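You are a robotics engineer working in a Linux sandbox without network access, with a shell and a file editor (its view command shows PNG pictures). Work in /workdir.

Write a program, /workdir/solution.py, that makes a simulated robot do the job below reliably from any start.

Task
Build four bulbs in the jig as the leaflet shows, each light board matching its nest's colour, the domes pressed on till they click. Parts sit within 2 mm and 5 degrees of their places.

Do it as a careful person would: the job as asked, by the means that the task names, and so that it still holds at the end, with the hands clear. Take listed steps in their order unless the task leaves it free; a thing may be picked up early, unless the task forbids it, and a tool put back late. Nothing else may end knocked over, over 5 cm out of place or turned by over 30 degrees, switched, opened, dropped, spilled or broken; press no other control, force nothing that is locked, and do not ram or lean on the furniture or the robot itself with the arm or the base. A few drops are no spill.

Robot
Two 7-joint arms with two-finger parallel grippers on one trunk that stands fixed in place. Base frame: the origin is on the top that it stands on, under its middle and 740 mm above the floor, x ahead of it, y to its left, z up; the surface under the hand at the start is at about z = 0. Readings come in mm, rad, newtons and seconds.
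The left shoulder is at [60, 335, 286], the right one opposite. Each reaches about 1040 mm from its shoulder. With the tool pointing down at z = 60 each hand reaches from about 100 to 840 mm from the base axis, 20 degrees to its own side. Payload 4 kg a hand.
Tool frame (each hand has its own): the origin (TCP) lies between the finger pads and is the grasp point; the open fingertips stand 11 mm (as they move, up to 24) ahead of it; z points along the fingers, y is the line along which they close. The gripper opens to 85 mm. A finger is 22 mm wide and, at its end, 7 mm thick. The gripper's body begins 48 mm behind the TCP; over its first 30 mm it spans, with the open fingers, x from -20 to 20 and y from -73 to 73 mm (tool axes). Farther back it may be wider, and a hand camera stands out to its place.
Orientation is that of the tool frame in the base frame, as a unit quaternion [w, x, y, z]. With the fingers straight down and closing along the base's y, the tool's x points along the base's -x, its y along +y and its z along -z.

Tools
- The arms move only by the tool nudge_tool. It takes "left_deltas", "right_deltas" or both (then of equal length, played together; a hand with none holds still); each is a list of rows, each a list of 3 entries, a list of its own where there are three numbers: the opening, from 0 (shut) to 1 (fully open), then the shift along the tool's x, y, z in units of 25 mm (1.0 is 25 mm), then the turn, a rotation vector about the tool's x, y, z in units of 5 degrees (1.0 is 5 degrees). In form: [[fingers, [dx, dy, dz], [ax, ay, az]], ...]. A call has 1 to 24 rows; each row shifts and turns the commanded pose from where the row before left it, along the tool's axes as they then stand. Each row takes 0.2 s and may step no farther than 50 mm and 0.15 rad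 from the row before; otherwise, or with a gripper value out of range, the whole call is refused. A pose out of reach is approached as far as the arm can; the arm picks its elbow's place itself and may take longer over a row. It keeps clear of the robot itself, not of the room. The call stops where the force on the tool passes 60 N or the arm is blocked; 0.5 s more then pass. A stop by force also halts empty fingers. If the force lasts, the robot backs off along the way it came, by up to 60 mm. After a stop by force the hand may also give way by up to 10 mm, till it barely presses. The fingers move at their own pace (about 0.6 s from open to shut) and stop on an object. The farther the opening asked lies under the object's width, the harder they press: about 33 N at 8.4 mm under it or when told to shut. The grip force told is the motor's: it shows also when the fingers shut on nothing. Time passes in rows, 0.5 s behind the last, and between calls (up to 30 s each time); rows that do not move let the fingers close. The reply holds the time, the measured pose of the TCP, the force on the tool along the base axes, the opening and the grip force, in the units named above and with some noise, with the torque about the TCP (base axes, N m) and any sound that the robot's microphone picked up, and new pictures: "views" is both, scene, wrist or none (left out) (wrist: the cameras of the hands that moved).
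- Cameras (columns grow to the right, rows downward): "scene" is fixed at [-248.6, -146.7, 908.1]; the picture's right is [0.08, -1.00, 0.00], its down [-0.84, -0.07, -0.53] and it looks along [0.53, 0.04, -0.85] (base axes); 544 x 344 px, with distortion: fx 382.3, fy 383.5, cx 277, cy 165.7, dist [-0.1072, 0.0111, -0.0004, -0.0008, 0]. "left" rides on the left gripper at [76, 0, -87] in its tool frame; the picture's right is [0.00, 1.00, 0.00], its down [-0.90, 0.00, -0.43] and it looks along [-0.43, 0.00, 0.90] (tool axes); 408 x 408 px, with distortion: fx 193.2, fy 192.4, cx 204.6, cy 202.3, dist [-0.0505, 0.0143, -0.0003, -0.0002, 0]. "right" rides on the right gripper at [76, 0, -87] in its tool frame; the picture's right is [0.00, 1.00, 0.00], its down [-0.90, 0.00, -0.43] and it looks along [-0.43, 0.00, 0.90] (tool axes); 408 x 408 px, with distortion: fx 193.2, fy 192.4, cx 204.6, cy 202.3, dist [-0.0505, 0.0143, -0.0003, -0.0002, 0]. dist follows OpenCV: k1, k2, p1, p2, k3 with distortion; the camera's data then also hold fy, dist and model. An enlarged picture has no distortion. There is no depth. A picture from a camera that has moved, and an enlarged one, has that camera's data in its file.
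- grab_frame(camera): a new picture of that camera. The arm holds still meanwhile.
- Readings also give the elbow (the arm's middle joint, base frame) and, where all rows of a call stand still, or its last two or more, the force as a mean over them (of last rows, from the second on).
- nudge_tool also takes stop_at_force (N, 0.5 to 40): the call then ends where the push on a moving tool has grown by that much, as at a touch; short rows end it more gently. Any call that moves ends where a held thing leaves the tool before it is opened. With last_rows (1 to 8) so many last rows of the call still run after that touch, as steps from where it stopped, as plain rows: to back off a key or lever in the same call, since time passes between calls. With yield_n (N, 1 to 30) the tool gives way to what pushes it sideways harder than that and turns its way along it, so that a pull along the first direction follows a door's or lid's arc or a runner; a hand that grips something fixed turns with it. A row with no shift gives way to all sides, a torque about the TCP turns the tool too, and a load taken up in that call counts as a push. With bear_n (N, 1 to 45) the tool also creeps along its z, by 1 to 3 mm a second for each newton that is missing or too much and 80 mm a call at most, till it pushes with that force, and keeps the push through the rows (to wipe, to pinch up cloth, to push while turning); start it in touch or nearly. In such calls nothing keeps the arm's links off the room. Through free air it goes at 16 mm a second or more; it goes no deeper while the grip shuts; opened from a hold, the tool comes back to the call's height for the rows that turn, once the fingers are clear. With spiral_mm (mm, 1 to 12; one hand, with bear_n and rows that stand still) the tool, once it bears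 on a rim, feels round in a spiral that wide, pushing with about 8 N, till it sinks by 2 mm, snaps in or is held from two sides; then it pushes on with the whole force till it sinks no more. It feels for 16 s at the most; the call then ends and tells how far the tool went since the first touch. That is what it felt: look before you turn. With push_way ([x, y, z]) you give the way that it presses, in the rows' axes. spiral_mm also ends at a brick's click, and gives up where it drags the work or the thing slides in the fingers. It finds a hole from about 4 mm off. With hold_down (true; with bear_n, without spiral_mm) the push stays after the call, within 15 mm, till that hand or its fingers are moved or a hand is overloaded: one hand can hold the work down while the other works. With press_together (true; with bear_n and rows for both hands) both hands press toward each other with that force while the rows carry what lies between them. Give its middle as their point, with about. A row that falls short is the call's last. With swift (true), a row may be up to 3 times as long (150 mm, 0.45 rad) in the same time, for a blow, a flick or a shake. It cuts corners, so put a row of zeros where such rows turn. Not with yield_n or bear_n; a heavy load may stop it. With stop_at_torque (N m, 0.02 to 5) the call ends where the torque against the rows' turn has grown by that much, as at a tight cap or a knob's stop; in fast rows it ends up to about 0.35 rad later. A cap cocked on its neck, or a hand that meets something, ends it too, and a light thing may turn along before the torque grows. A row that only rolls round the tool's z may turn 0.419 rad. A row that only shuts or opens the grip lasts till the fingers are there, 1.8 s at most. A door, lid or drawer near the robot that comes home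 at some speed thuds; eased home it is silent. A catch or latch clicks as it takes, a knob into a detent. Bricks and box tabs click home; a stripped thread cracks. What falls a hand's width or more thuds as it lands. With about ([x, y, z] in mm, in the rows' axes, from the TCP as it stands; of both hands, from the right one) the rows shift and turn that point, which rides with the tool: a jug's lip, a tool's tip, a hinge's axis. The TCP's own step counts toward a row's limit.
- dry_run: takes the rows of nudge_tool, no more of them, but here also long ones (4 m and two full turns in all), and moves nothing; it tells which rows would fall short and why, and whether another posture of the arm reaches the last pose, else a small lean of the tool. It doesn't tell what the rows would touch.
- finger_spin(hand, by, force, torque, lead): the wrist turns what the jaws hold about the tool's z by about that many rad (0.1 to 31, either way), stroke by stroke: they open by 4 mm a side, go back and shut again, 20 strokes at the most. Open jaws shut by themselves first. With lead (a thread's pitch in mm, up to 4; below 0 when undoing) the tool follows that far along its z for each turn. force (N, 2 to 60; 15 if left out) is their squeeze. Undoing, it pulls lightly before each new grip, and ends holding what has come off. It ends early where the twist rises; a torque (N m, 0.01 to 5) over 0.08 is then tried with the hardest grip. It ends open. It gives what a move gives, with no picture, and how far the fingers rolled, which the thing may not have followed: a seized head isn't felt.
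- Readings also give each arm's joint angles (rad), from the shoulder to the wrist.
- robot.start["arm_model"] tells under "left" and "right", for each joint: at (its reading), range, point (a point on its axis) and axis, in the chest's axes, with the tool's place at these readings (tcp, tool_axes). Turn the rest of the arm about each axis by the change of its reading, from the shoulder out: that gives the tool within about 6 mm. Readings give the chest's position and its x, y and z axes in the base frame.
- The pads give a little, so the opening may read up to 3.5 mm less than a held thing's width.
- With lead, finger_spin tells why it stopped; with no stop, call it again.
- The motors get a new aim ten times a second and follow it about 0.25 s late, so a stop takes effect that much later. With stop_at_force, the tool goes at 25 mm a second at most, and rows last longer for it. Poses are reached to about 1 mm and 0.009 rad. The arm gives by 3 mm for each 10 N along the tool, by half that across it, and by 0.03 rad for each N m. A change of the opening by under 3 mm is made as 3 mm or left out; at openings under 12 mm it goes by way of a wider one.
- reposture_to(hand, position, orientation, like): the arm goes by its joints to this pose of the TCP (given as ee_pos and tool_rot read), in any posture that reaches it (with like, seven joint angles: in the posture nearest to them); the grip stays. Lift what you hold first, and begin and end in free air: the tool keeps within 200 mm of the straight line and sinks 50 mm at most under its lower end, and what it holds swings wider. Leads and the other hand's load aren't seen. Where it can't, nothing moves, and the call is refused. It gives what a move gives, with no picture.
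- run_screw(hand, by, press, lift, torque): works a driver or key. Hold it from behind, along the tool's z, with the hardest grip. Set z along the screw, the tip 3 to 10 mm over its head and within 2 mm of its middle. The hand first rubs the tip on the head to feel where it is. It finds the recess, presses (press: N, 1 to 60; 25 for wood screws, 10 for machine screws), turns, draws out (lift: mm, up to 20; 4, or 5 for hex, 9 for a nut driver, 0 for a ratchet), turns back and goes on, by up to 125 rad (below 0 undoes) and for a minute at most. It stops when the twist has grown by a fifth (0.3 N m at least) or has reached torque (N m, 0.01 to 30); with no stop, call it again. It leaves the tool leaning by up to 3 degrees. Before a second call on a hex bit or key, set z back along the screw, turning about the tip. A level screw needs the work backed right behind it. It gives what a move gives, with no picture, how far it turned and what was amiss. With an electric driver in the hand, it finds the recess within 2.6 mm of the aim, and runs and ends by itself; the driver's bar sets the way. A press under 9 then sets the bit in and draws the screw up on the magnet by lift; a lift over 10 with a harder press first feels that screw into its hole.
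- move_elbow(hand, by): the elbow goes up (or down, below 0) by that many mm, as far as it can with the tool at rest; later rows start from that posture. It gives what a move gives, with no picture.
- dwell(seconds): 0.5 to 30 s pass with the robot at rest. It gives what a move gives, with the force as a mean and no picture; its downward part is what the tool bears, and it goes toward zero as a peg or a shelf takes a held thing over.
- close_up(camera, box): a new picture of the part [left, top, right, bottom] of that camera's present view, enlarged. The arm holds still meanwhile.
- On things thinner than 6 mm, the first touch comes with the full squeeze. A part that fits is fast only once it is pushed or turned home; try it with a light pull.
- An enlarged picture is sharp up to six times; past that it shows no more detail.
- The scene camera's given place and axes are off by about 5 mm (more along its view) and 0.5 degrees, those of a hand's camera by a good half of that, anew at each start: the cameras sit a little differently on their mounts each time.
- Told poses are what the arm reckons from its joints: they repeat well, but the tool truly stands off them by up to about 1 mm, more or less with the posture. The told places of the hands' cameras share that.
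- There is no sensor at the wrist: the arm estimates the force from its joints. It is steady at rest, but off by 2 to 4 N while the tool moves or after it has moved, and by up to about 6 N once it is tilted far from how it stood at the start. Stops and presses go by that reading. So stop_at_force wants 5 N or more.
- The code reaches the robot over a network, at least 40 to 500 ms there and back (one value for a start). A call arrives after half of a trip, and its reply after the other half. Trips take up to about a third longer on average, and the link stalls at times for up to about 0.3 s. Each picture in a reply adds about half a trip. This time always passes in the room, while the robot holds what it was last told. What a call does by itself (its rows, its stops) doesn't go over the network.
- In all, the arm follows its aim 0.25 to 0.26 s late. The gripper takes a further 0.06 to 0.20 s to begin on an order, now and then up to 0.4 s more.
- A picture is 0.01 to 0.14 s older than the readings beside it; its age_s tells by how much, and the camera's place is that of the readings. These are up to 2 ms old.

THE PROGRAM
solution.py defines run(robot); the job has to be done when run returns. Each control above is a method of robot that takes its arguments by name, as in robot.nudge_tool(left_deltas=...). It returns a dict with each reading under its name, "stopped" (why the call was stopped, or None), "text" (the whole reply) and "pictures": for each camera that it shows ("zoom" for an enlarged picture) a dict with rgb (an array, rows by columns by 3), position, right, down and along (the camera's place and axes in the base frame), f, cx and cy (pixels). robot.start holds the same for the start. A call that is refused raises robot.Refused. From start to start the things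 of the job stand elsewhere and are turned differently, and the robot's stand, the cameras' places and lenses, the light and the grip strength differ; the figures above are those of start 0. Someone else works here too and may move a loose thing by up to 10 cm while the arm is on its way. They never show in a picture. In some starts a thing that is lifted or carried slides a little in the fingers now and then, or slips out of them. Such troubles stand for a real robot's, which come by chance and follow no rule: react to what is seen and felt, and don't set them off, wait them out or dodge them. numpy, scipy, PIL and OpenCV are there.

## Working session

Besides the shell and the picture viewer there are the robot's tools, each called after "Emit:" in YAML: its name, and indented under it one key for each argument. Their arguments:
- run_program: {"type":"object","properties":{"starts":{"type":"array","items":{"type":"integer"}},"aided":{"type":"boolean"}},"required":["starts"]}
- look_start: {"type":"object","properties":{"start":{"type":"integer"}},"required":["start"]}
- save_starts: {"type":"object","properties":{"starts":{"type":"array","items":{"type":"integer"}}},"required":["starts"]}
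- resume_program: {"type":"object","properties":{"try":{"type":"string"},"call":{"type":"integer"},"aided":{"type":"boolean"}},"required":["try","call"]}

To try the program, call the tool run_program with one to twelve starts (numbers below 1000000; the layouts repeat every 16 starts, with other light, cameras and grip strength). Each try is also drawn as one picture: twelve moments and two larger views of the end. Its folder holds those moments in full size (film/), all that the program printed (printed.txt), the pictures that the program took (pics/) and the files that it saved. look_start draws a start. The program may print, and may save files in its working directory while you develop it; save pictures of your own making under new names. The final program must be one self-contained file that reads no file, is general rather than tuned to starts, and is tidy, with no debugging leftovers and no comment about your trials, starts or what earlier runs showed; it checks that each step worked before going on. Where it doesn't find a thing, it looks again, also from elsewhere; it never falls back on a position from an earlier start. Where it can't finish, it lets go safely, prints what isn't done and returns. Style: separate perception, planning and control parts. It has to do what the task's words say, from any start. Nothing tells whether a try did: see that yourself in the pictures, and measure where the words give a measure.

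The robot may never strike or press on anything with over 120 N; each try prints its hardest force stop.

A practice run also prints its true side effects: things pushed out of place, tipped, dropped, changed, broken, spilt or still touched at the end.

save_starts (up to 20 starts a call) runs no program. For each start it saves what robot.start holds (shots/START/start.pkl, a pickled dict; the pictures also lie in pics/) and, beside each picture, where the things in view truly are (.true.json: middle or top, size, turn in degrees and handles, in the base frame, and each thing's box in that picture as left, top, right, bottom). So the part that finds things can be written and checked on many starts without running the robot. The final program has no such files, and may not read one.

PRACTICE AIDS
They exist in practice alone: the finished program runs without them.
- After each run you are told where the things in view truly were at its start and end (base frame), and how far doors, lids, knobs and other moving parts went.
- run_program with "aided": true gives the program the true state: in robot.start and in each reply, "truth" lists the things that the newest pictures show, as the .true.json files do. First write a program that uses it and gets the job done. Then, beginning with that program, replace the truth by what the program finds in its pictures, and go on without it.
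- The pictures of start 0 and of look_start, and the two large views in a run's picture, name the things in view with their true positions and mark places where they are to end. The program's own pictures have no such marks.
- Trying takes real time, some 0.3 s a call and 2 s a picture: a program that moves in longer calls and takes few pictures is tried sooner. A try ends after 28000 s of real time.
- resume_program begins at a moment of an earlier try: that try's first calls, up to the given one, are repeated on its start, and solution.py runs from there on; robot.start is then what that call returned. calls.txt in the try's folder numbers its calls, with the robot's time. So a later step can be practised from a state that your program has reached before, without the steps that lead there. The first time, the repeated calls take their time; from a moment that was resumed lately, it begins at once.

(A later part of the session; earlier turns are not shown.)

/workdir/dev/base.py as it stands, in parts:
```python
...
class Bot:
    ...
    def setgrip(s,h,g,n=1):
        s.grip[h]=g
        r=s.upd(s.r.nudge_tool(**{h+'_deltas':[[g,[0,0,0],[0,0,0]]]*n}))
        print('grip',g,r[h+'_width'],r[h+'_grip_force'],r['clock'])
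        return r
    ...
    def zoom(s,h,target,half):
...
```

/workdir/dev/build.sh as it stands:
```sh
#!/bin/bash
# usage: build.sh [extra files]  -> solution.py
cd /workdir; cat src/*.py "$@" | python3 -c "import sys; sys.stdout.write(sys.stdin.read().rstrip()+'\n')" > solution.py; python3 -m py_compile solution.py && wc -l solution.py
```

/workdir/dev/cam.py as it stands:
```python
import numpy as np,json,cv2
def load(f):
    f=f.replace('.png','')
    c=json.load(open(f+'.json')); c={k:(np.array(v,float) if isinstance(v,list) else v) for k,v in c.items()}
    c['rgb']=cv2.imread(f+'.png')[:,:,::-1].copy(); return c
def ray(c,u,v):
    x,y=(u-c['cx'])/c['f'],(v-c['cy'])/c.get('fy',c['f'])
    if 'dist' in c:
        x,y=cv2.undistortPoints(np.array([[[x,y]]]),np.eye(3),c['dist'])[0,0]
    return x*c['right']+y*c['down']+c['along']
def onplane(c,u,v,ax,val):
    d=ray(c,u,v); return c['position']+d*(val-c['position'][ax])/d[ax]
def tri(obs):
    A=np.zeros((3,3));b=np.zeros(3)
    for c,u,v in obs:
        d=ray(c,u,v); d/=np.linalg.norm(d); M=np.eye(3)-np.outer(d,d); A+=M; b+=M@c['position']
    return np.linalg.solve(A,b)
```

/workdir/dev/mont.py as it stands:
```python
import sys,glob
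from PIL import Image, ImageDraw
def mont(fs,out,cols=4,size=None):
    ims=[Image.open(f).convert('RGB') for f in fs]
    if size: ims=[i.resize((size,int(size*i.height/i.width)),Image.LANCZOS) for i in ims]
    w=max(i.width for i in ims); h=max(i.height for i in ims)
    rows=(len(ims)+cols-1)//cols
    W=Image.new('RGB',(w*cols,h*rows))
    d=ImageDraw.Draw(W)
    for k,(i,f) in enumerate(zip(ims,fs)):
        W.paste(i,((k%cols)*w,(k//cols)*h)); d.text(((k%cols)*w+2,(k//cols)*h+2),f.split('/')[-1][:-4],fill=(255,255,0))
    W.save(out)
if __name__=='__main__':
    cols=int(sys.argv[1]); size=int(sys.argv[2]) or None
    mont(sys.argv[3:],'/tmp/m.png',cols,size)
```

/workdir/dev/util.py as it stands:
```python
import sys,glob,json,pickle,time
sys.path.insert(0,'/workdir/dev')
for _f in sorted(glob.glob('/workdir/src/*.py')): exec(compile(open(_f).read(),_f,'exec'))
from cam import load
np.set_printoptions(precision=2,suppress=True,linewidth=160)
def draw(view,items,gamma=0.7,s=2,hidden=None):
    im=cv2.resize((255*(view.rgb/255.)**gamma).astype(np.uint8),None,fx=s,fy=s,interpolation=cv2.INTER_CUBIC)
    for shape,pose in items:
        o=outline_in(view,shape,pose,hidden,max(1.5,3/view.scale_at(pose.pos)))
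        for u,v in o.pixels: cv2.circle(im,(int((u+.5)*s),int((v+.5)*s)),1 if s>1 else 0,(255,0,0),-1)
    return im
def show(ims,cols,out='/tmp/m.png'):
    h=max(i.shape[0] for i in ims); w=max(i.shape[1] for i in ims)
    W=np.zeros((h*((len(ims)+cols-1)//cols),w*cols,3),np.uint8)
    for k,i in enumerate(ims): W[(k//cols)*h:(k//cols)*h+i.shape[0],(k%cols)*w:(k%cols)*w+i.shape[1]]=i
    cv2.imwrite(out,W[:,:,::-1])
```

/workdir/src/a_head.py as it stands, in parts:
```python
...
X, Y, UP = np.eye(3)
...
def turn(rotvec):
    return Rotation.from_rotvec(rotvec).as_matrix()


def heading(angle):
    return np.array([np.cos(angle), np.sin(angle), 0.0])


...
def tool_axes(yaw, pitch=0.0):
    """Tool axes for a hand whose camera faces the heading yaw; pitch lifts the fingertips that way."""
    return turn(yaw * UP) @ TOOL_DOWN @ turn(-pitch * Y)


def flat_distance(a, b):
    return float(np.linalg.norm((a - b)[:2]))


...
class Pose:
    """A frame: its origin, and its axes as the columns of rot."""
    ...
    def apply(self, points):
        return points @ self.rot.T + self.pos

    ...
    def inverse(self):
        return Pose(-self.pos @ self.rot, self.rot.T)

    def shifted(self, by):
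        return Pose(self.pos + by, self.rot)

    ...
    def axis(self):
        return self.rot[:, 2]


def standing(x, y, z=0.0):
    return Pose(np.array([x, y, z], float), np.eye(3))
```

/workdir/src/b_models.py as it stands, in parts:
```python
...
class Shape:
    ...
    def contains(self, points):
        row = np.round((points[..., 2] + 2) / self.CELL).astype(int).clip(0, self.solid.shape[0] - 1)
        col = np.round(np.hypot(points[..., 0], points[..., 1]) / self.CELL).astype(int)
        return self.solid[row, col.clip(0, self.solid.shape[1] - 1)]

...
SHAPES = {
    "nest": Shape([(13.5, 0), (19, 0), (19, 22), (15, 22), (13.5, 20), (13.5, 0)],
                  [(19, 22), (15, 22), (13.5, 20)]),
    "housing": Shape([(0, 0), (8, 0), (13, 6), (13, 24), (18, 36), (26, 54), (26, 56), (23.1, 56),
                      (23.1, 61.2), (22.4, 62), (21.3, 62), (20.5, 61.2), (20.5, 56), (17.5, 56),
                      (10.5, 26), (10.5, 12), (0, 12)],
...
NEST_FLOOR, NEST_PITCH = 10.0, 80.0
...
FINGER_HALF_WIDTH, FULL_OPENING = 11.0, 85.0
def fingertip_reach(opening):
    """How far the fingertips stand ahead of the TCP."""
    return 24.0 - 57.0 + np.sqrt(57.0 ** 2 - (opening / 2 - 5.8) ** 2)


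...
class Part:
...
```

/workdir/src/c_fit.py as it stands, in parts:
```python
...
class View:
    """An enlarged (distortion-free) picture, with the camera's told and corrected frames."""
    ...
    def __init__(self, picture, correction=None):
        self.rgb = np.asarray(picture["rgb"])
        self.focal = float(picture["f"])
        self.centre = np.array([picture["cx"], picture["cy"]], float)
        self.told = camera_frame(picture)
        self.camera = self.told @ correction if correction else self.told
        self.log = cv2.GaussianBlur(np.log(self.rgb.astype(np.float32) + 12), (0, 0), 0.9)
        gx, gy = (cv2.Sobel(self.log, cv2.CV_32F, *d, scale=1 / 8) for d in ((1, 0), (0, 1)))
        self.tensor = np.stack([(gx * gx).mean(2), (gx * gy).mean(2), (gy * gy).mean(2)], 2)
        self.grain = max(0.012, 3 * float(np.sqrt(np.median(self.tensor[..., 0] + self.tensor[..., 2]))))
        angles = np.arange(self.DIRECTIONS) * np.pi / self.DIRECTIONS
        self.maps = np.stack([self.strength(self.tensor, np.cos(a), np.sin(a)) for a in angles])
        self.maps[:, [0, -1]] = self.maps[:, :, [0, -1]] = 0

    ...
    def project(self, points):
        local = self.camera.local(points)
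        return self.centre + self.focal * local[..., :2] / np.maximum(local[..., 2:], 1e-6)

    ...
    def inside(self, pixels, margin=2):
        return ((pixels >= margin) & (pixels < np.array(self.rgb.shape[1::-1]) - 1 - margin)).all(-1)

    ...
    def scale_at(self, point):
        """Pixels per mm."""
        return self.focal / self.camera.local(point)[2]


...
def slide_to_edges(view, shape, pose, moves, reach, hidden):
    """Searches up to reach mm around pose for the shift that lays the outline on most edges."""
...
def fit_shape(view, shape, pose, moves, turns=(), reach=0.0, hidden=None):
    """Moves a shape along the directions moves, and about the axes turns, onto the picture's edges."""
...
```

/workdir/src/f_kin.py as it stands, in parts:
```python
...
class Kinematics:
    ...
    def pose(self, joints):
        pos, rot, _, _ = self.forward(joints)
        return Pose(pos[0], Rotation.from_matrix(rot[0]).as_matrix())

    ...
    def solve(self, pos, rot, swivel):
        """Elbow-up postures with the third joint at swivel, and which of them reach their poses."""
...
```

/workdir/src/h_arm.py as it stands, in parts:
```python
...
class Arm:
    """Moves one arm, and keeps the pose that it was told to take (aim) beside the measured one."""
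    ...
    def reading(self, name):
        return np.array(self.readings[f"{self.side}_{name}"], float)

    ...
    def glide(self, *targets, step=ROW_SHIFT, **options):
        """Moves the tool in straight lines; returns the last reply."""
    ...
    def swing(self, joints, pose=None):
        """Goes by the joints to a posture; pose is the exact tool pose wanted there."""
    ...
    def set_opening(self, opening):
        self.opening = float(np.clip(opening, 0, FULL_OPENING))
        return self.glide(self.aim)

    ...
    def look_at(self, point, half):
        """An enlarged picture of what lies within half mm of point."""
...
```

```bash
cd /workdir && cat > src/e_close.py <<'EOF'
# ======================================================================================
# Perception: close looks with a hand's camera
# ======================================================================================

def hand_cover(view, tool, opening, held=None):
    """A test of which points the fingers, and a held part, hide from the hand's camera."""
    half, tip = opening / 2, fingertip_reach(opening)

    def hidden(points):
        sight = points[:, None] + (view.camera.pos - points)[:, None] * np.linspace(0, 0.7, 60)[:, None]
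        x, y, z = np.moveaxis(tool.local(sight), -1, 0)
        beside = np.abs(y) - half
        covered = (np.abs(x) < FINGER_HALF_WIDTH + 1) & (z < tip + 1) & (beside > -0.7) & (beside < 9 + (tip - z) / 4)
        covered |= (np.abs(x) < 22) & (z < tip - 42)
        if held:
            for aside in (-1.2, 1.2):
                covered |= SHAPES[held.kind].contains(held.pose.local(sight + aside * tool.rot[:, 0]))
                covered |= SHAPES[held.kind].contains(held.pose.local(sight + aside * tool.rot[:, 1]))
        return covered.any(1)

    return hidden


def nest_row(x, y, angle):
    return [standing(*(np.array([x, y, 0]) + (k - 1.5) * NEST_PITCH * heading(angle))[:2], NEST_FLOOR)
            for k in range(4)]


def calibrate(views, nests):
    """Finds how the camera sits on its mount, and where the nests are, from views from several sides.

    Returns the camera's correction, the nests' poses and the typical miss in mm.
    """
    along = nests[-1].pos - nests[0].pos
    guess = np.array([0, 0, 0, 0, 0, 0, *(nests[0].pos + along / 2)[:2], np.arctan2(along[1], along[0])])

    def correction(values):
        return Pose(values[:3], turn(values[3:6]))

    def misses(values):
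        row, parts = nest_row(*values[6:]), []
        for view in views:
            view.camera = view.told @ correction(values)
        for view, k, local, found in sightings:
            miss = ((view.project(row[k].apply(local)) - found.pixels) * found.normals).sum(1)
            parts.append(miss / view.scale_at(row[k].pos))
        return np.concatenate(parts)

    def cost(values):
        return np.concatenate([misses(values) / 2.0, values[:3] / 2.5, values[3:6] / 0.005])

    for reach in (7.0, 2.0):
        sightings = []
        for view, (k, nest) in itertools.product(views, enumerate(nest_row(*guess[6:]))):
            view.camera = view.told @ correction(guess)
            if view.inside(view.project(nest.apply(SHAPES["nest"].height * UP)), margin=15):
                fit = fit_shape(view, SHAPES["nest"], nest, (X, Y), reach=reach, hidden=view.cover)
                if fit.support > 0.35:
                    sightings.append((view, k, fit.pose.local(fit.found.points), fit.found))
        if len({id(view) for view, *_ in sightings}) < 2 or len(sightings) < 4:
            return None, nests, np.inf
        guess = least_squares(cost, guess, loss="soft_l1", f_scale=0.5, x_scale="jac").x
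    return correction(guess), nest_row(*guess[6:]), float(np.sqrt(np.mean(misses(guess) ** 2)))


EOF
python3 - <<'EOF'
import re
p='/workdir/src/c_fit.py'; s=open(p).read()
s=s.replace("        self.camera = self.told @ correction if correction else self.told\n","        self.camera = self.told @ correction if correction else self.told\n        self.cover = None\n")
open(p,'w').write(s)
EOF
cat > /tmp/t.py <<'EOF'
exec(open('/workdir/dev/util.py').read())
for run in ('007_start3','007_start6'):
    fs=sorted(glob.glob(f'/workdir/runs/{run}/pics/*zoom.png'))[8:]
    views=[View(load(f)) for f in fs]
    v=views[0]
    # brute force initial: search the row in the first view
    best=[]
    for x in range(370,450,8):
        for y in range(-190,-100,8):
            p,s=slide_to_edges(v,SHAPES['nest'],standing(x,y,10),np.array([X,Y]),5,None); best.append((s,p.pos))
    best.sort(key=lambda t:-t[0]); p=best[0][1]; print(best[0])
    for k in (1,2):
        c=p-(k-1.5)*80*heading(-np.pi/4)
        nests=nest_row(c[0],c[1],-np.pi/4)
        for sub in ([0,1,2,3],[0,1,2],[0,2],[0,1],[1,3],[2,3]):
            t=time.time(); C,N,m=calibrate([views[i] for i in sub],nests)
            if C: 
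                tcp=np.array([0,-(76*0.9-107*0.43)*-1,76*.43+107*.9])
                print(k,sub,C.pos,np.degrees(Rotation.from_matrix(C.rot).as_rotvec()),'at tcp',C.apply(tcp)-tcp,N[0].pos[:2],N[3].pos[:2],round(m,2),round(time.time()-t,1))
EOF
python3 /tmp/t.py
```

```text
(0.81784496689113, array([ 434.76, -168.17,   10.  ]))
1 [0, 1, 2, 3] [ 0.33 -4.45  2.28] [ 0.21 -0.1  -0.12] at tcp [ 0.14 -4.93  2.36] [ 380.71 -115.42] [ 550.83 -284.71] 0.24 0.3
1 [0, 1, 2] [-0.55 -4.4   2.33] [0.22 0.09 0.24] at tcp [-0.43 -4.88  2.42] [ 381.11 -115.49] [ 550.45 -285.56] 0.23 0.2
1 [0, 1] [-0.41 -4.47  2.15] [0.16 0.11 0.05] at tcp [-0.18 -4.84  2.21] [ 380.79 -115.59] [ 550.6  -285.19] 0.18 0.1
1 [1, 3] [-0.16 -4.65  2.36] [ 0.17 -0.01 -0.01] at tcp [-0.18 -5.04  2.43] [ 380.66 -115.32] [ 550.64 -284.75] 0.19 0.1
2 [0, 1, 2, 3] [ 0.46 -4.55  2.33] [ 0.19 -0.14 -0.13] at tcp [ 0.21 -4.97  2.41] [323.96 -59.03] [ 494.14 -228.26] 0.24 0.3
2 [0, 1, 2] [-0.55 -4.4   2.33] [0.22 0.09 0.24] at tcp [-0.43 -4.88  2.42] [324.67 -58.79] [ 494.01 -228.87] 0.23 0.2
2 [0, 1] [-0.41 -4.47  2.15] [0.16 0.11 0.05] at tcp [-0.18 -4.84  2.21] [324.18 -59.06] [ 494.   -228.65] 0.18 0.1
2 [1, 3] [-0.02 -4.62  2.41] [ 0.18 -0.04 -0.03] at tcp [-0.1  -5.03  2.48] [323.93 -58.91] [ 494.03 -228.22] 0.2 0.2
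2 [2, 3] [ 0.52 -4.73  1.79] [ 0.19 -0.15 -0.12] at tcp [ 0.23 -5.17  1.86] [323.71 -59.27] [ 494.1  -228.29] 0.22 0.2
(0.7948326684112883, array([ 382.98, -116.08,   10.  ]))
1 [0, 1, 2, 3] [1.59 2.81 1.44] [ 0.01 -0.14  0.45] at tcp [1.11 2.79 1.45] [324.28 -57.5 ] [ 492.43 -228.74] 0.18 0.3
1 [0, 1, 2] [0.88 2.96 1.31] [0.04 0.03 0.58] at tcp [0.71 2.86 1.33] [324.46 -57.44] [ 492.43 -228.86] 0.17 0.2
1 [0, 2] [0.49 2.88 1.4 ] [0.02 0.19 0.05] at tcp [0.9  2.83 1.41] [323.36 -58.05] [ 492.98 -227.85] 0.17 0.2
1 [0, 1] [1.04 2.78 1.54] [0.03 0.1  0.02] at tcp [1.26 2.7  1.55] [323.34 -58.29] [ 492.91 -228.13] 0.16 0.1
1 [1, 3] [1.33 2.39 1.37] [-0.07  0.02 -0.02] at tcp [1.38 2.56 1.34] [323.21 -58.28] [ 492.87 -228.03] 0.17 0.1
1 [2, 3] [1.4  2.64 1.33] [-0.06 -0.03 -0.04] at tcp [1.35 2.78 1.31] [323.42 -58.11] [ 493.06 -227.88] 0.17 0.2
2 [0, 1, 2, 3] [1.67 2.94 1.52] [ 0.04 -0.16  0.47] at tcp [1.12 2.84 1.54] [268.33  -0.38] [ 436.4  -171.71] 0.17 0.3
2 [0, 1, 2] [0.99 3.03 1.38] [ 0.06 -0.    0.56] at tcp [0.78 2.89 1.41] [268.44  -0.33] [ 436.44 -171.73] 0.16 0.2
2 [0, 2] [0.8  3.06 1.46] [0.07 0.11 0.03] at tcp [1.04 2.9  1.49] [266.85  -1.45] [ 436.45 -171.26] 0.17 0.1
2 [0, 1] [1.04 2.78 1.54] [0.03 0.1  0.02] at tcp [1.26 2.7  1.55] [266.81  -1.68] [ 436.38 -171.52] 0.16 0.2
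2 [1, 3] [1.33 2.39 1.37] [-0.07  0.02 -0.02] at tcp [1.38 2.56 1.34] [266.66  -1.7 ] [ 436.32 -171.45] 0.17 0.2
2 [2, 3] [1.4  2.78 1.3 ] [-0.03 -0.03 -0.04] at tcp [1.35 2.86 1.29] [266.81  -1.59] [ 436.55 -171.27] 0.17 0.2
```

```bash
cd /workdir && cat > dev/x_phys.py <<'EOF'


def run(robot):
    np.set_printoptions(precision=1,suppress=True,linewidth=160)
    rd=dict(robot.start)
    L,R=Arm(robot,'left',rd),Arm(robot,'right',rd)
    for a in (L,R): a.glide(a.aim.shifted(60*UP))
    L.swing(L.rest)
    def go(p,yaw,pitch=0):
        pose=Pose(np.array(p,float),tool_axes(np.radians(yaw),np.radians(pitch)))
        q,ok=R.kinematics.solve(pose.pos[None],pose.rot[None],0.0)
        if not ok[0]: print('noik',p,q)
        R.swing(q[0],pose)
    def look(point,half,held=None):
        v=R.look_at(point,half); v.cover=hand_cover(v,R.pose,R.width,held); return v
    views=[]
    for p,yaw in [((400,-170,170),225),((390,-160,150),135)]:
        go(p,yaw); views.append(look(np.array([410,-145,30.]),120))
    R.correction,nests,m=calibrate(views,nest_row(408,-144,-np.pi/4))
    print('calib',R.correction.pos,m,[n.pos for n in nests])
    nest=nests[2]
    YAW=170
    plan=[('housing',(243,-34),52,55-9,0),('driver',(209,-81),20,24.5,12),('sink',(386,-325),40,7.5,56),('board',(442,-400),14,5,67),('dome',(595,-260),55,6,56)]
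    house=None
    for kind,xy,w,tipz,seat in plan:
        sh=SHAPES[kind]; tcpz=tipz+fingertip_reach(w)
        R.set_opening(w+18)
        go((*xy,170),YAW)
        R.glide(Pose(np.array([*xy,tcpz+75]),R.aim.rot))
        v=look(np.array([*xy,sh.height/2]),55)
        f=fit_shape(v,sh,standing(*xy),(X,Y),reach=8,hidden=v.cover)
        print('==',kind,'at',f.pose.pos,round(f.support,2))
        R.glide(Pose(f.pose.pos+tcpz*UP,R.aim.rot),step=15)
        R.set_opening(w-8)
        inhand=R.pose.inverse()@f.pose
        print(' grip',R.width,R.reading('grip_force'),'inhand',inhand.pos)
        inhand.pos[1]=0
        R.glide(Pose(np.array([*R.aim.pos[:2],190]),R.aim.rot))
        target=nest if kind=='housing' else house
        rim=22 if kind=='housing' else (70 if kind in('board','dome') else 62)
        go((*target.pos[:2],190),YAW)
        bottom=target.pos[2]+rim+(16 if kind=='dome' else 12)
        R.glide(Pose(np.array([*target.pos[:2],bottom+tcpz]),R.aim.rot))
        held=Part(kind,R.pose@inhand)
        v=look(held.pose.pos+(sh.height/2-8)*UP,48)
        f1=fit_shape(v,sh,held.pose,R.pose.rot.T[:2],reach=3,hidden=v.cover)
        f2=fit_shape(v,sh,f1.pose,R.pose.rot.T,R.pose.rot.T[:2],hidden=v.cover)
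        for g in (f1,f2):
            h=R.pose.inverse()@g.pose; print(' fit inhand',h.pos,np.degrees(h.axis[:2]),round(g.support,2))
        held.pose=f1.pose
        cover=hand_cover(v,R.pose,R.width,held)
        ft=fit_shape(v,SHAPES['nest' if kind=='housing' else 'housing'],target,(X,Y),reach=3,hidden=cover)
        print(' target',target.pos,'seen',ft.pose.pos,round(ft.support,2),'held',held.pose.pos)
        d=(ft.pose.pos-held.pose.pos)*[1,1,0]
        inhand=R.pose.inverse()@held.pose
        R.glide(R.aim.shifted(d-4*UP))
        rel=63.5-24.5 if kind=='driver' else seat-3
        drop=(R.pose@inhand).pos[2]-(target.pos[2]+rel)
        f0=R.reading('force')
        r=R.glide(R.aim.shifted(-drop*UP),step=2.5,stop_at_force=8)
        print(' down',r['stopped'],(R.pose@inhand).pos-ft.pose.pos,'F',R.reading('force')-f0,r.get('sound'),r['text'][-150:].replace('\n','|') if kind=='dome' else '')
        if kind=='dome':
            for k in range(8):
                r=R.glide(R.aim.shifted(-1.2*UP))
                print(' press',r['stopped'],(R.pose@inhand).pos-ft.pose.pos,'F',R.reading('force')-f0,[ (k,v) for k,v in r.items() if 'sound' in k or 'hear' in k])
                if 'click' in r['text']: print(r['text'],list(r.keys())); break
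        look(R.pose.pos-25*UP,48)
        R.set_opening(w+12)
        R.glide(R.aim.shifted(70*UP))
        v=look(target.pos+50*UP,45)
        if kind=='housing':
            f=fit_shape(v,sh,nest,(X,Y),reach=3,hidden=v.cover); house=f.pose
            g=fit_shape(v,sh,house,(X,Y,UP),(X,Y),hidden=v.cover)
            print(' placed',f.pose.pos-nest.pos,f.support,g.pose.pos-nest.pos,np.degrees(g.pose.axis[:2]),g.support)
        else:
            g=fit_shape(v,sh,house.shifted(seat*UP),(X,Y,UP),(X,Y),hidden=v.cover)
            print(' placed',g.pose.pos-house.pos,np.degrees(g.pose.axis[:2]),g.support)
        print(' truth',[(t['name'],t['centre'],t['tilt']) for t in robot.grab_frame(camera='right').get('truth',[]) if flat_distance(np.array(t['centre']),nest.pos)<20])
        R.glide(Pose(np.array([*R.aim.pos[:2],190]),R.aim.rot))
EOF
dev/build.sh dev/x_phys.py
```

```text
778 solution.py
```

Emit:
run_program:
  starts: [0]
  aided: true

```text
start 0: the program ran to its end; ended at 127 s after 105 calls; force stops 0; side effects: none; picture: runs/010_start0/film.png
truly, at the start (base frame, mm): bulb housing middle [363.0, 26.0, 19.0], turned -38.0 degrees; lamp driver middle [145.0, -168.0, 20.0], turned -166.0 degrees; heat sink middle [207.0, -242.0, 7.0], turned 104.0 degrees; orange light board middle [543.0, -331.0, 7.0], turned 112.0 degrees; bulb housing middle [243.0, -34.0, 31.0], turned 42.0 degrees; lamp driver middle [84.0, -119.0, 20.0], turned 6.0 degrees; heat sink middle [275.0, -285.0, 7.0], turned -92.0 degrees; orange light board middle [591.0, -409.0, 7.0], turned -157.0 degrees; bulb housing middle [73.0, 154.0, 31.0], turned 31.0 degrees; lamp driver middle [209.0, -81.0, 20.0], turned 100.0 degrees; heat sink middle [386.0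, -325.0, 7.0], turned -152.0 degrees; blue light board middle [304.0, -454.0, 7.0], turned -91.0 degrees; bulb housing middle [312.0, 179.0, 31.0], turned -57.0 degrees; lamp driver middle [333.0, 116.0, 20.0], turned 39.0 degrees; heat sink middle [552.0, -470.0, 7.0], turned -141.0 degrees; blue light board middle [442.0, -400.0, 7.0], turned -29.0 degrees
truly, at the end (base frame, mm): bulb housing middle [363.0, 26.0, 19.0], turned -38.0 degrees; lamp driver middle [145.0, -168.0, 20.0], turned -166.0 degrees; heat sink middle [207.0, -242.0, 7.0], turned 104.0 degrees; orange light board middle [543.0, -331.0, 7.0], turned 112.0 degrees; bulb housing middle [437.0, -171.0, 41.0], turned 44.0 degrees; lamp driver middle [84.0, -119.0, 20.0], turned 6.0 degrees; heat sink middle [275.0, -285.0, 7.0], turned -92.0 degrees; orange light board middle [591.0, -409.0, 7.0], turned -157.0 degrees; bulb housing middle [73.0, 154.0, 31.0], turned 31.0 degrees; lamp driver middle [437.0, -171.0, 44.0], turned 99.0 degrees; blue light board middle [304.0, -454.0, 7.0], turned -91.0 degrees; bulb housing middle [312.0, 179.0, 31.0], turned -57.0 degrees; lamp driver middle [333.0, 116.0, 20.0], turned 39.0 degrees; bulb dome middle [771.0, -303.0, 22.0], turned 64.0 degrees; bulb dome middle [390.0, -475.0, 22.0], turned 118.0 degrees; bulb dome middle [437.0, -171.0, 90.0], turned -159.0 degrees
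, 44.0], 0)]
== sink at [ 385.9 -326.     0. ] 0.91
 grip 39.5 25.6 inhand [ 0.2 -0.1 30.1]
 fit inhand [-0.6  0.2 30.1] [-0.  -0.1] 0.75
 fit inhand [-0.3  0.3 28.2] [ 2.  -0.2] 0.88
 target [ 436.7 -171.9   10. ] seen [ 436.6 -171.7   10. ] 0.64 held [ 436.2 -171.3   83.6]
 down stopped in row 7 (right hand): the force on the tool changed by as much as was asked; the commanded pose now lies on the row's line, as far along as the tool got [ 0.3 -0.7 55.6] F [-3.8 -1.7  0.7] None 
 placed [ 0.5 -0.7 56.2] [0.2 0.2] 0.8913043478260869
 truth [('bulb housing', [437.0, -171.0, 41.0], 0), ('lamp driver', [438.0, -171.0, 44.0], 0), ('heat sink', [437.0, -172.0, 73.0], 0)]
== board at [ 441.7 -400.4    0. ] 0.8
 grip 14.1 24.0 inhand [ 0.5  0.1 29.4]
 fit inhand [-0.9  0.1 29.4] [-0.  -0.1] 0.5
 fit inhand [-2.4 -0.2 32.2] [-0.5  0.9] 0.59
 target [ 436.7 -171.9   10. ] seen [ 436.8 -171.7   10. ] 0.48 held [ 436.1 -171.7   91.3]
 down None [-0.1  0.2 66.9] F [-0.2 -1.9  3.7] None 
 placed [ 0.8 -0.4 68.4] [-0.6 -0.6] 0.783410138248848
 truth [('bulb housing', [437.0, -171.0, 41.0], 0), ('lamp driver', [438.0, -171.0, 44.0], 0), ('heat sink', [437.0, -172.0, 73.0], 0), ('blue light board', [437.0, -171.0, 84.0], 0)]
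== dome at [ 593.6 -259.8    0. ] 0.98
 grip 52.8 18.1 inhand [-0.2 -0.2 26.2]
 fit inhand [-0.7 -0.5 26.2] [-0. -0.] 0.53
 fit inhand [-2.7 -0.1 28.1] [ 7.7 -1.4] 0.63
 target [ 436.7 -171.9   10. ] seen [ 436.7 -171.7   10. ] 0.51 held [ 436.4 -171.1   95.1]
 down stopped in row 12 (right hand): the force on the tool changed by as much as was asked; the commanded pose now lies on the row's line, as far along as the tool got [-0.6 -0.1 56.6] F [ 0.2 -1.3  1.1] None ow 12 (right hand): the force on the tool changed by as much as was asked; the commanded pose now lies on the row's line, as far along as the tool got
 press None [-0.4  0.  56.5] F [-1.2 -1.3  3. ] []
 press None [-0.3  0.  56.5] F [-1.8 -1.4  5.2] []
 press None [-0.1  0.2 56.6] F [-2.1 -1.6  7.3] []
 press None [ 0.6  0.4 56.2] F [-1.3 -0.6 10.3] []
 press None [ 1.2  0.3 56.1] F [-1.5  0.  10.5] []
 press None [ 1.5  0.4 54.5] F [-1.5 -0.5  9.9] []
 press None [ 1.8  0.5 53.2] F [ 0.  -3.3  9.3] []
 press None [ 1.7  0.3 52.2] F [-0.8 -1.6  9.5] []
 placed [ 1.8  0.7 58. ] [-7.  -1.8] 0.6871508379888268
 truth [('bulb housing', [437.0, -171.0, 41.0], 0), ('lamp driver', [437.0, -171.0, 44.0], 0), ('heat sink', [437.0, -171.0, 73.0], 0), ('blue light board', [436.0, -171.0, 84.0], 0)]
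```

```bash
cd /workdir && head -18 runs/010_start0/printed.txt | cut -c1-220 && python3 dev/mont.py 4 400 $(ls runs/010_start0/pics/*zoom.png | tail -20)
```

```text
calib [0.3 1.5 3.1] 0.17444075223814756 [array([323.7, -58.5,  10. ]), array([ 380.2, -115.2,   10. ]), array([ 436.7, -171.9,   10. ]), array([ 493.1, -228.5,   10. ])]
== housing at [243.2 -34.6   0. ] 0.75
 grip 51.3 19.3 inhand [ 0.4  0.1 66.5]
 fit inhand [-0.2  0.3 66.5] [-0.  -0.1] 0.6
 fit inhand [-1.2  0.6 66.4] [ 0.9 -0.3] 0.65
 target [ 436.7 -171.9   10. ] seen [ 436.6 -171.8   10. ] 0.92 held [ 436.6 -172.1   43.9]
 down None [-0.3 -0.2 -0.1] F [-1.5  0.7  5.7] None 
 placed [-0.  0.  0.] 0.8354080221300139 [-0.  -0.1 -0. ] [0.  0.1] 0.8437067773167358
 truth [('bulb housing', [437.0, -171.0, 41.0], 0)]
== driver at [208.4 -81.9   0. ] 0.72
 grip 19.8 25.9 inhand [ 0.2 -0.3 48.3]
 fit inhand [-0.4  0.4 48.3] [-0.  -0.1] 0.65
 fit inhand [-0.6  0.4 48.5] [ 0.7 -0.4] 0.73
 target [ 436.7 -171.9   10. ] seen [ 436.6 -171.7   10. ] 0.64 held [ 436.2 -172.4   83.4]
 down None [-0.4  0.5 38.9] F [ 1.8 -0.8  2.1] None 
 placed [-0.6  0.2 11.4] [0.3 0.2] 0.5664335664335665
 truth [('bulb housing', [437.0, -171.0, 41.0], 0), ('lamp driver', [438.0, -171.0, 44.0], 0)]
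== sink at [ 385.9 -326.     0. ] 0.91
```

View /tmp/m.png

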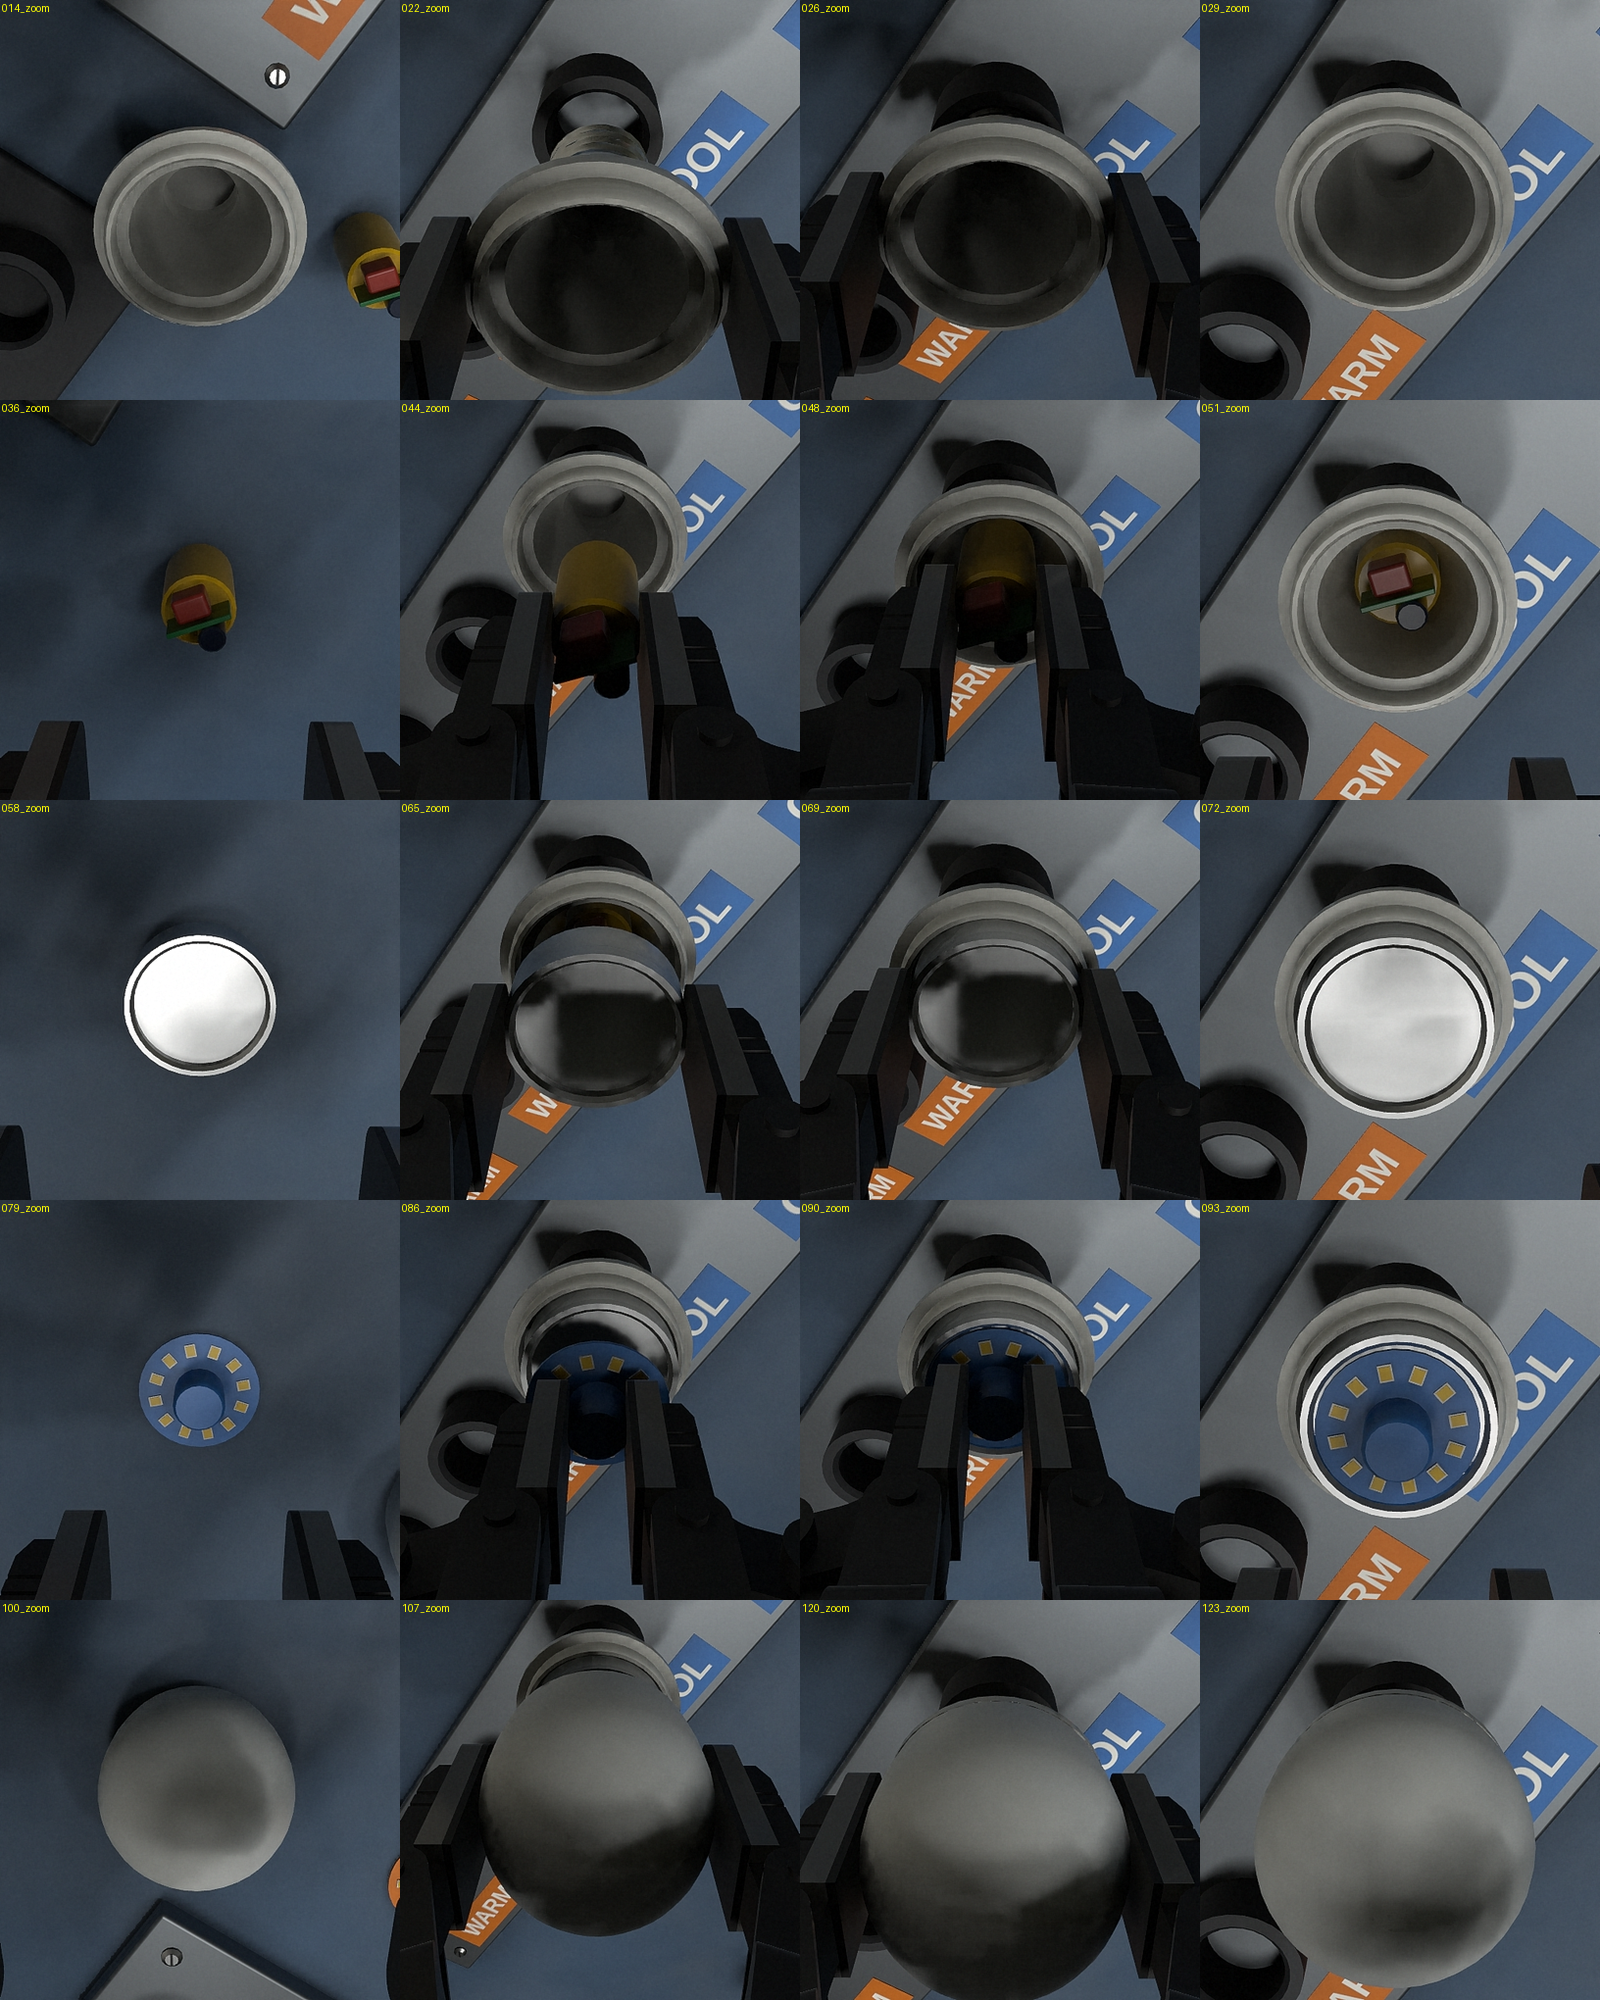

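```bash
cd /workdir && tail -5 runs/010_start0/calls.txt | cut -c1-150; grep -n "close_up\|grab" runs/010_start0/calls.txt | cut -c1-60 | head -30; cat > dev/x_press.py <<'EOF'


def run(robot):
    np.set_printoptions(precision=1,suppress=True,linewidth=160)
    rd=dict(robot.start)
    print(list(rd.keys()))
    def pose(): return np.array(rd['right_ee_pos'])
    def nud(rows,**k):
        r=robot.nudge_tool(right_deltas=rows,**k); rd.update(r); return r
    r=nud([[0,[0,0,0],[0,0,0]]])
    print(pose(), rd['right_tool_rot'])
    dz=pose()[2]-(112.5+24+6)
    nud([[0,[0,0,dz/50],[0,0,0]]]*2)
    print(pose(),rd['right_force'])
    for k in range(14):
        r=nud([[0,[0,0,1.5/25],[0,0,0]]])
        print(pose(),rd['right_force'],r['stopped'])
        if 'click' in r['text']: print(r['text'],[k for k in r.keys()])
        if rd['right_force'][2]>35: break
    nud([[0,[0,0,-1.5],[0,0,0]]]*2)
    r=robot.grab_frame(camera='right')
    robot.close_up(camera='right',box=[140,140,270,270])
EOF
dev/build.sh dev/x_press.py
```

```text
101 124.4 s nudge_tool
102 125.4 s nudge_tool
103 125.5 s close_up
104 125.8 s grab_frame
105 126.6 s nudge_tool
5:5 12.2 s close_up
7:7 18.0 s close_up
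11:11 22.6 s close_up
17:17 31.2 s close_up
20:20 35.9 s close_up
23:23 38.7 s close_up
24:24 38.9 s grab_frame
29:29 45.0 s close_up
35:35 53.3 s close_up
38:38 57.6 s close_up
41:41 59.8 s close_up
42:42 60.0 s grab_frame
47:47 65.3 s close_up
53:53 73.4 s close_up
56:56 77.0 s close_up
59:59 79.3 s close_up
60:60 79.6 s grab_frame
65:65 85.2 s close_up
71:71 93.4 s close_up
74:74 96.3 s close_up
77:77 99.1 s close_up
78:78 99.3 s grab_frame
83:83 104.4 s close_up
89:89 112.0 s close_up
100:100 122.7 s close_up
103:103 125.5 s close_up
104:104 125.8 s grab_frame
721 solution.py
```

Emit:
resume_program:
  try: "010_start0"
  call: 105
  aided: true

```text
start 0: the program ran to its end; ended at 142 s after 19 calls; force stops 0; side effects: none; picture: runs/011_start0/film.png
truly, at the start (base frame, mm): bulb housing middle [363.0, 26.0, 19.0], turned -38.0 degrees; lamp driver middle [145.0, -168.0, 20.0], turned -166.0 degrees; heat sink middle [207.0, -242.0, 7.0], turned 104.0 degrees; orange light board middle [543.0, -331.0, 7.0], turned 112.0 degrees; bulb housing middle [243.0, -34.0, 31.0], turned 42.0 degrees; lamp driver middle [84.0, -119.0, 20.0], turned 6.0 degrees; heat sink middle [275.0, -285.0, 7.0], turned -92.0 degrees; orange light board middle [591.0, -409.0, 7.0], turned -157.0 degrees; bulb housing middle [73.0, 154.0, 31.0], turned 31.0 degrees; lamp driver middle [209.0, -81.0, 20.0], turned 100.0 degrees; heat sink middle [386.0, -325.0, 7.0], turned -152.0 degrees; blue light board middle [304.0, -454.0, 7.0], turned -91.0 degrees; bulb housing middle [312.0, 179.0, 31.0], turned -57.0 degrees; lamp driver middle [333.0, 116.0, 20.0], turned 39.0 degrees; heat sink middle [552.0, -470.0, 7.0], turned -141.0 degrees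; blue light board middle [442.0, -400.0, 7.0], turned -29.0 degrees
truly, at the end (base frame, mm): bulb housing middle [363.0, 26.0, 19.0], turned -38.0 degrees; lamp driver middle [145.0, -168.0, 20.0], turned -166.0 degrees; heat sink middle [207.0, -242.0, 7.0], turned 104.0 degrees; orange light board middle [543.0, -331.0, 7.0], turned 112.0 degrees; bulb housing middle [437.0, -171.0, 41.0], turned 44.0 degrees; lamp driver middle [84.0, -119.0, 20.0], turned 6.0 degrees; heat sink middle [275.0, -285.0, 7.0], turned -92.0 degrees; orange light board middle [591.0, -409.0, 7.0], turned -157.0 degrees; bulb housing middle [73.0, 154.0, 31.0], turned 31.0 degrees; lamp driver middle [437.0, -171.0, 44.0], turned 99.0 degrees; blue light board middle [304.0, -454.0, 7.0], turned -91.0 degrees; bulb housing middle [312.0, 179.0, 31.0], turned -57.0 degrees; lamp driver middle [333.0, 116.0, 20.0], turned 39.0 degrees; bulb dome middle [771.0, -303.0, 22.0], turned 64.0 degrees; bulb dome middle [390.0, -475.0, 22.0], turned 118.0 degrees; bulb dome middle [437.0, -171.0, 88.0], turned -159.0 degrees
['stopped', 'text', 'clock', 'left_ee_pos', 'left_tool_rot', 'left_force', 'left_moment', 'left_width', 'left_grip_force', 'left_joint angles', 'left_elbow', 'right_ee_pos', 'right_tool_rot', 'right_force', 'right_moment', 'right_width', 'right_grip_force', 'right_joint angles', 'right_elbow', "right joints allow a turn about the tool's z of", 'chest position', 'chest axes', 'truth', 'pictures', 'arm_model']
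[ 436.7 -172.4  190.3] [-0.002, 0.996, -0.087, -0.001]
[ 436.8 -171.8  141.4] [0.8, -1.1, -2.0]
[ 437.3 -171.9  140.6] [-1.3, -2.0, -1.5] None
[ 436.6 -171.8  139.1] [0.1, -1.0, 0.3] None
[ 436.8 -172.   137.5] [-1.9, 0.8, -0.6] None
[ 436.2 -171.9  136.2] [-1.3, -0.6, -0.6] None
[ 437.  -172.6  135.8] [-1.5, -1.5, 0.0] None
[ 438.2 -172.3  136. ] [-2.5, -0.6, 5.3] None
[ 437.9 -171.8  135.9] [-2.2, -1.8, 7.7] None
[ 439.1 -171.6  135.5] [-2.5, -0.4, 11.4] None
[ 439.2 -171.1  135.5] [-3.3, -1.9, 13.9] None
[ 439.6 -171.6  135.4] [-2.8, -2.0, 15.1] None
[ 439.5 -170.7  135.4] [-2.9, -2.2, 17.5] None
[ 439.5 -170.6  134.4] [-2.7, -3.5, 18.8] None
[ 440.3 -171.1  134.4] [-3.5, -1.2, 21.7] None
[ 440.5 -171.   134.4] [-3.4, -0.6, 23.4] None
```

```bash
cd /workdir && python3 - <<'EOF'
p='/workdir/dev/x_press.py'; s=open(p).read()
s=s.replace("    print(list(rd.keys()))\n","    base=None\n")
s=s.replace("        if 'click' in r['text']: print(r['text'],[k for k in r.keys()])\n","        words=set(w for w in r['text'].split() if w.isalpha() or w.rstrip(':,.').isalpha())\n        if base is None: base=words; keys=set(r); print(r['text'][:100])\n        if words-base or set(r)-keys: print('NEW',words-base,set(r)-keys,[l for l in r['text'].splitlines() if any(w in l for w in words-base)])\n")
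s=s.replace("range(14)","range(18)")
open(p,'w').write(s)
EOF
dev/build.sh dev/x_press.py
```

```text
723 solution.py
```

Emit:
resume_program:
  try: "010_start0"
  call: 105

```text
start 0: the program ran to its end; ended at 145 s after 23 calls; force stops 0; side effects: none; picture: runs/012_start0/film.png
truly, at the start (base frame, mm): bulb housing middle [363.0, 26.0, 19.0], turned -38.0 degrees; lamp driver middle [145.0, -168.0, 20.0], turned -166.0 degrees; heat sink middle [207.0, -242.0, 7.0], turned 104.0 degrees; orange light board middle [543.0, -331.0, 7.0], turned 112.0 degrees; bulb housing middle [243.0, -34.0, 31.0], turned 42.0 degrees; lamp driver middle [84.0, -119.0, 20.0], turned 6.0 degrees; heat sink middle [275.0, -285.0, 7.0], turned -92.0 degrees; orange light board middle [591.0, -409.0, 7.0], turned -157.0 degrees; bulb housing middle [73.0, 154.0, 31.0], turned 31.0 degrees; lamp driver middle [209.0, -81.0, 20.0], turned 100.0 degrees; heat sink middle [386.0, -325.0, 7.0], turned -152.0 degrees; blue light board middle [304.0, -454.0, 7.0], turned -91.0 degrees; bulb housing middle [312.0, 179.0, 31.0], turned -57.0 degrees; lamp driver middle [333.0, 116.0, 20.0], turned 39.0 degrees; heat sink middle [552.0, -470.0, 7.0], turned -141.0 degrees; blue light board middle [442.0, -400.0, 7.0], turned -29.0 degrees
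truly, at the end (base frame, mm): bulb housing middle [363.0, 26.0, 19.0], turned -38.0 degrees; lamp driver middle [145.0, -168.0, 20.0], turned -166.0 degrees; heat sink middle [207.0, -242.0, 7.0], turned 104.0 degrees; orange light board middle [543.0, -331.0, 7.0], turned 112.0 degrees; bulb housing middle [437.0, -171.0, 41.0], turned 44.0 degrees; lamp driver middle [84.0, -119.0, 20.0], turned 6.0 degrees; heat sink middle [275.0, -285.0, 7.0], turned -92.0 degrees; orange light board middle [591.0, -409.0, 7.0], turned -157.0 degrees; bulb housing middle [73.0, 154.0, 31.0], turned 31.0 degrees; blue light board middle [304.0, -454.0, 7.0], turned -91.0 degrees; bulb housing middle [312.0, 179.0, 31.0], turned -57.0 degrees; lamp driver middle [333.0, 116.0, 20.0], turned 39.0 degrees; bulb dome middle [771.0, -303.0, 22.0], turned 64.0 degrees; bulb dome middle [390.0, -475.0, 22.0], turned 118.0 degrees; bulb dome middle [437.0, -171.0, 88.0], turned -159.0 degrees; bulb dome middle [685.0, -351.0, 22.0], turned -134.0 degrees
[ 436.7 -172.4  190.3] [-0.002, 0.996, -0.087, -0.001]
[ 436.8 -171.8  141.4] [0.8, -1.1, -2.0]
[ 437.3 -171.9  140.6] [-1.3, -2.0, -1.5] None
clock: 129.8
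left_ee_pos: [398.5, 168.2, 690.3]
left_tool_rot: [0.158, -0.5, 0.816, -0.243]
left_for
[ 436.6 -171.8  139.1] [0.1, -1.0, 0.3] None
[ 436.8 -172.   137.5] [-1.9, 0.8, -0.6] None
[ 436.2 -171.9  136.2] [-1.3, -0.6, -0.6] None
[ 437.  -172.6  135.8] [-1.5, -1.5, 0.0] None
[ 438.2 -172.3  136. ] [-2.5, -0.6, 5.3] None
[ 437.9 -171.8  135.9] [-2.2, -1.8, 7.7] None
[ 439.1 -171.6  135.5] [-2.5, -0.4, 11.4] None
[ 439.2 -171.1  135.5] [-3.3, -1.9, 13.9] None
[ 439.6 -171.6  135.4] [-2.8, -2.0, 15.1] None
[ 439.5 -170.7  135.4] [-2.9, -2.2, 17.5] None
[ 439.5 -170.6  134.4] [-2.7, -3.5, 18.8] None
NEW {'snap', 'heard:'} {'heard'} ['heard: snap']
[ 440.3 -171.1  134.4] [-3.5, -1.2, 21.7] None
[ 440.5 -171.   134.4] [-3.4, -0.6, 23.4] None
[ 441.  -170.6  134.2] [-3.2, -1.2, 26.5] None
[ 441.7 -170.7  134.3] [-2.3, -0.5, 28.7] None
[ 442.1 -170.5  134.2] [-2.8, -1.2, 31.2] None
[ 442.5 -170.   134. ] [-0.9, -1.9, 34.7] None
```

```bash
cd /workdir && python3 -c "
from PIL import Image
im=Image.open('runs/011_start0/film.png'); print(im.size)"; ls runs/011_start0/film
```

```text
(1280, 1000)
00_0s.png
01_12s.png
02_25s.png
03_36s.png
04_47s.png
05_57s.png
06_77s.png
07_90s.png
08_101s.png
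09_116s.png
10_130s.png
11_142s.png
```

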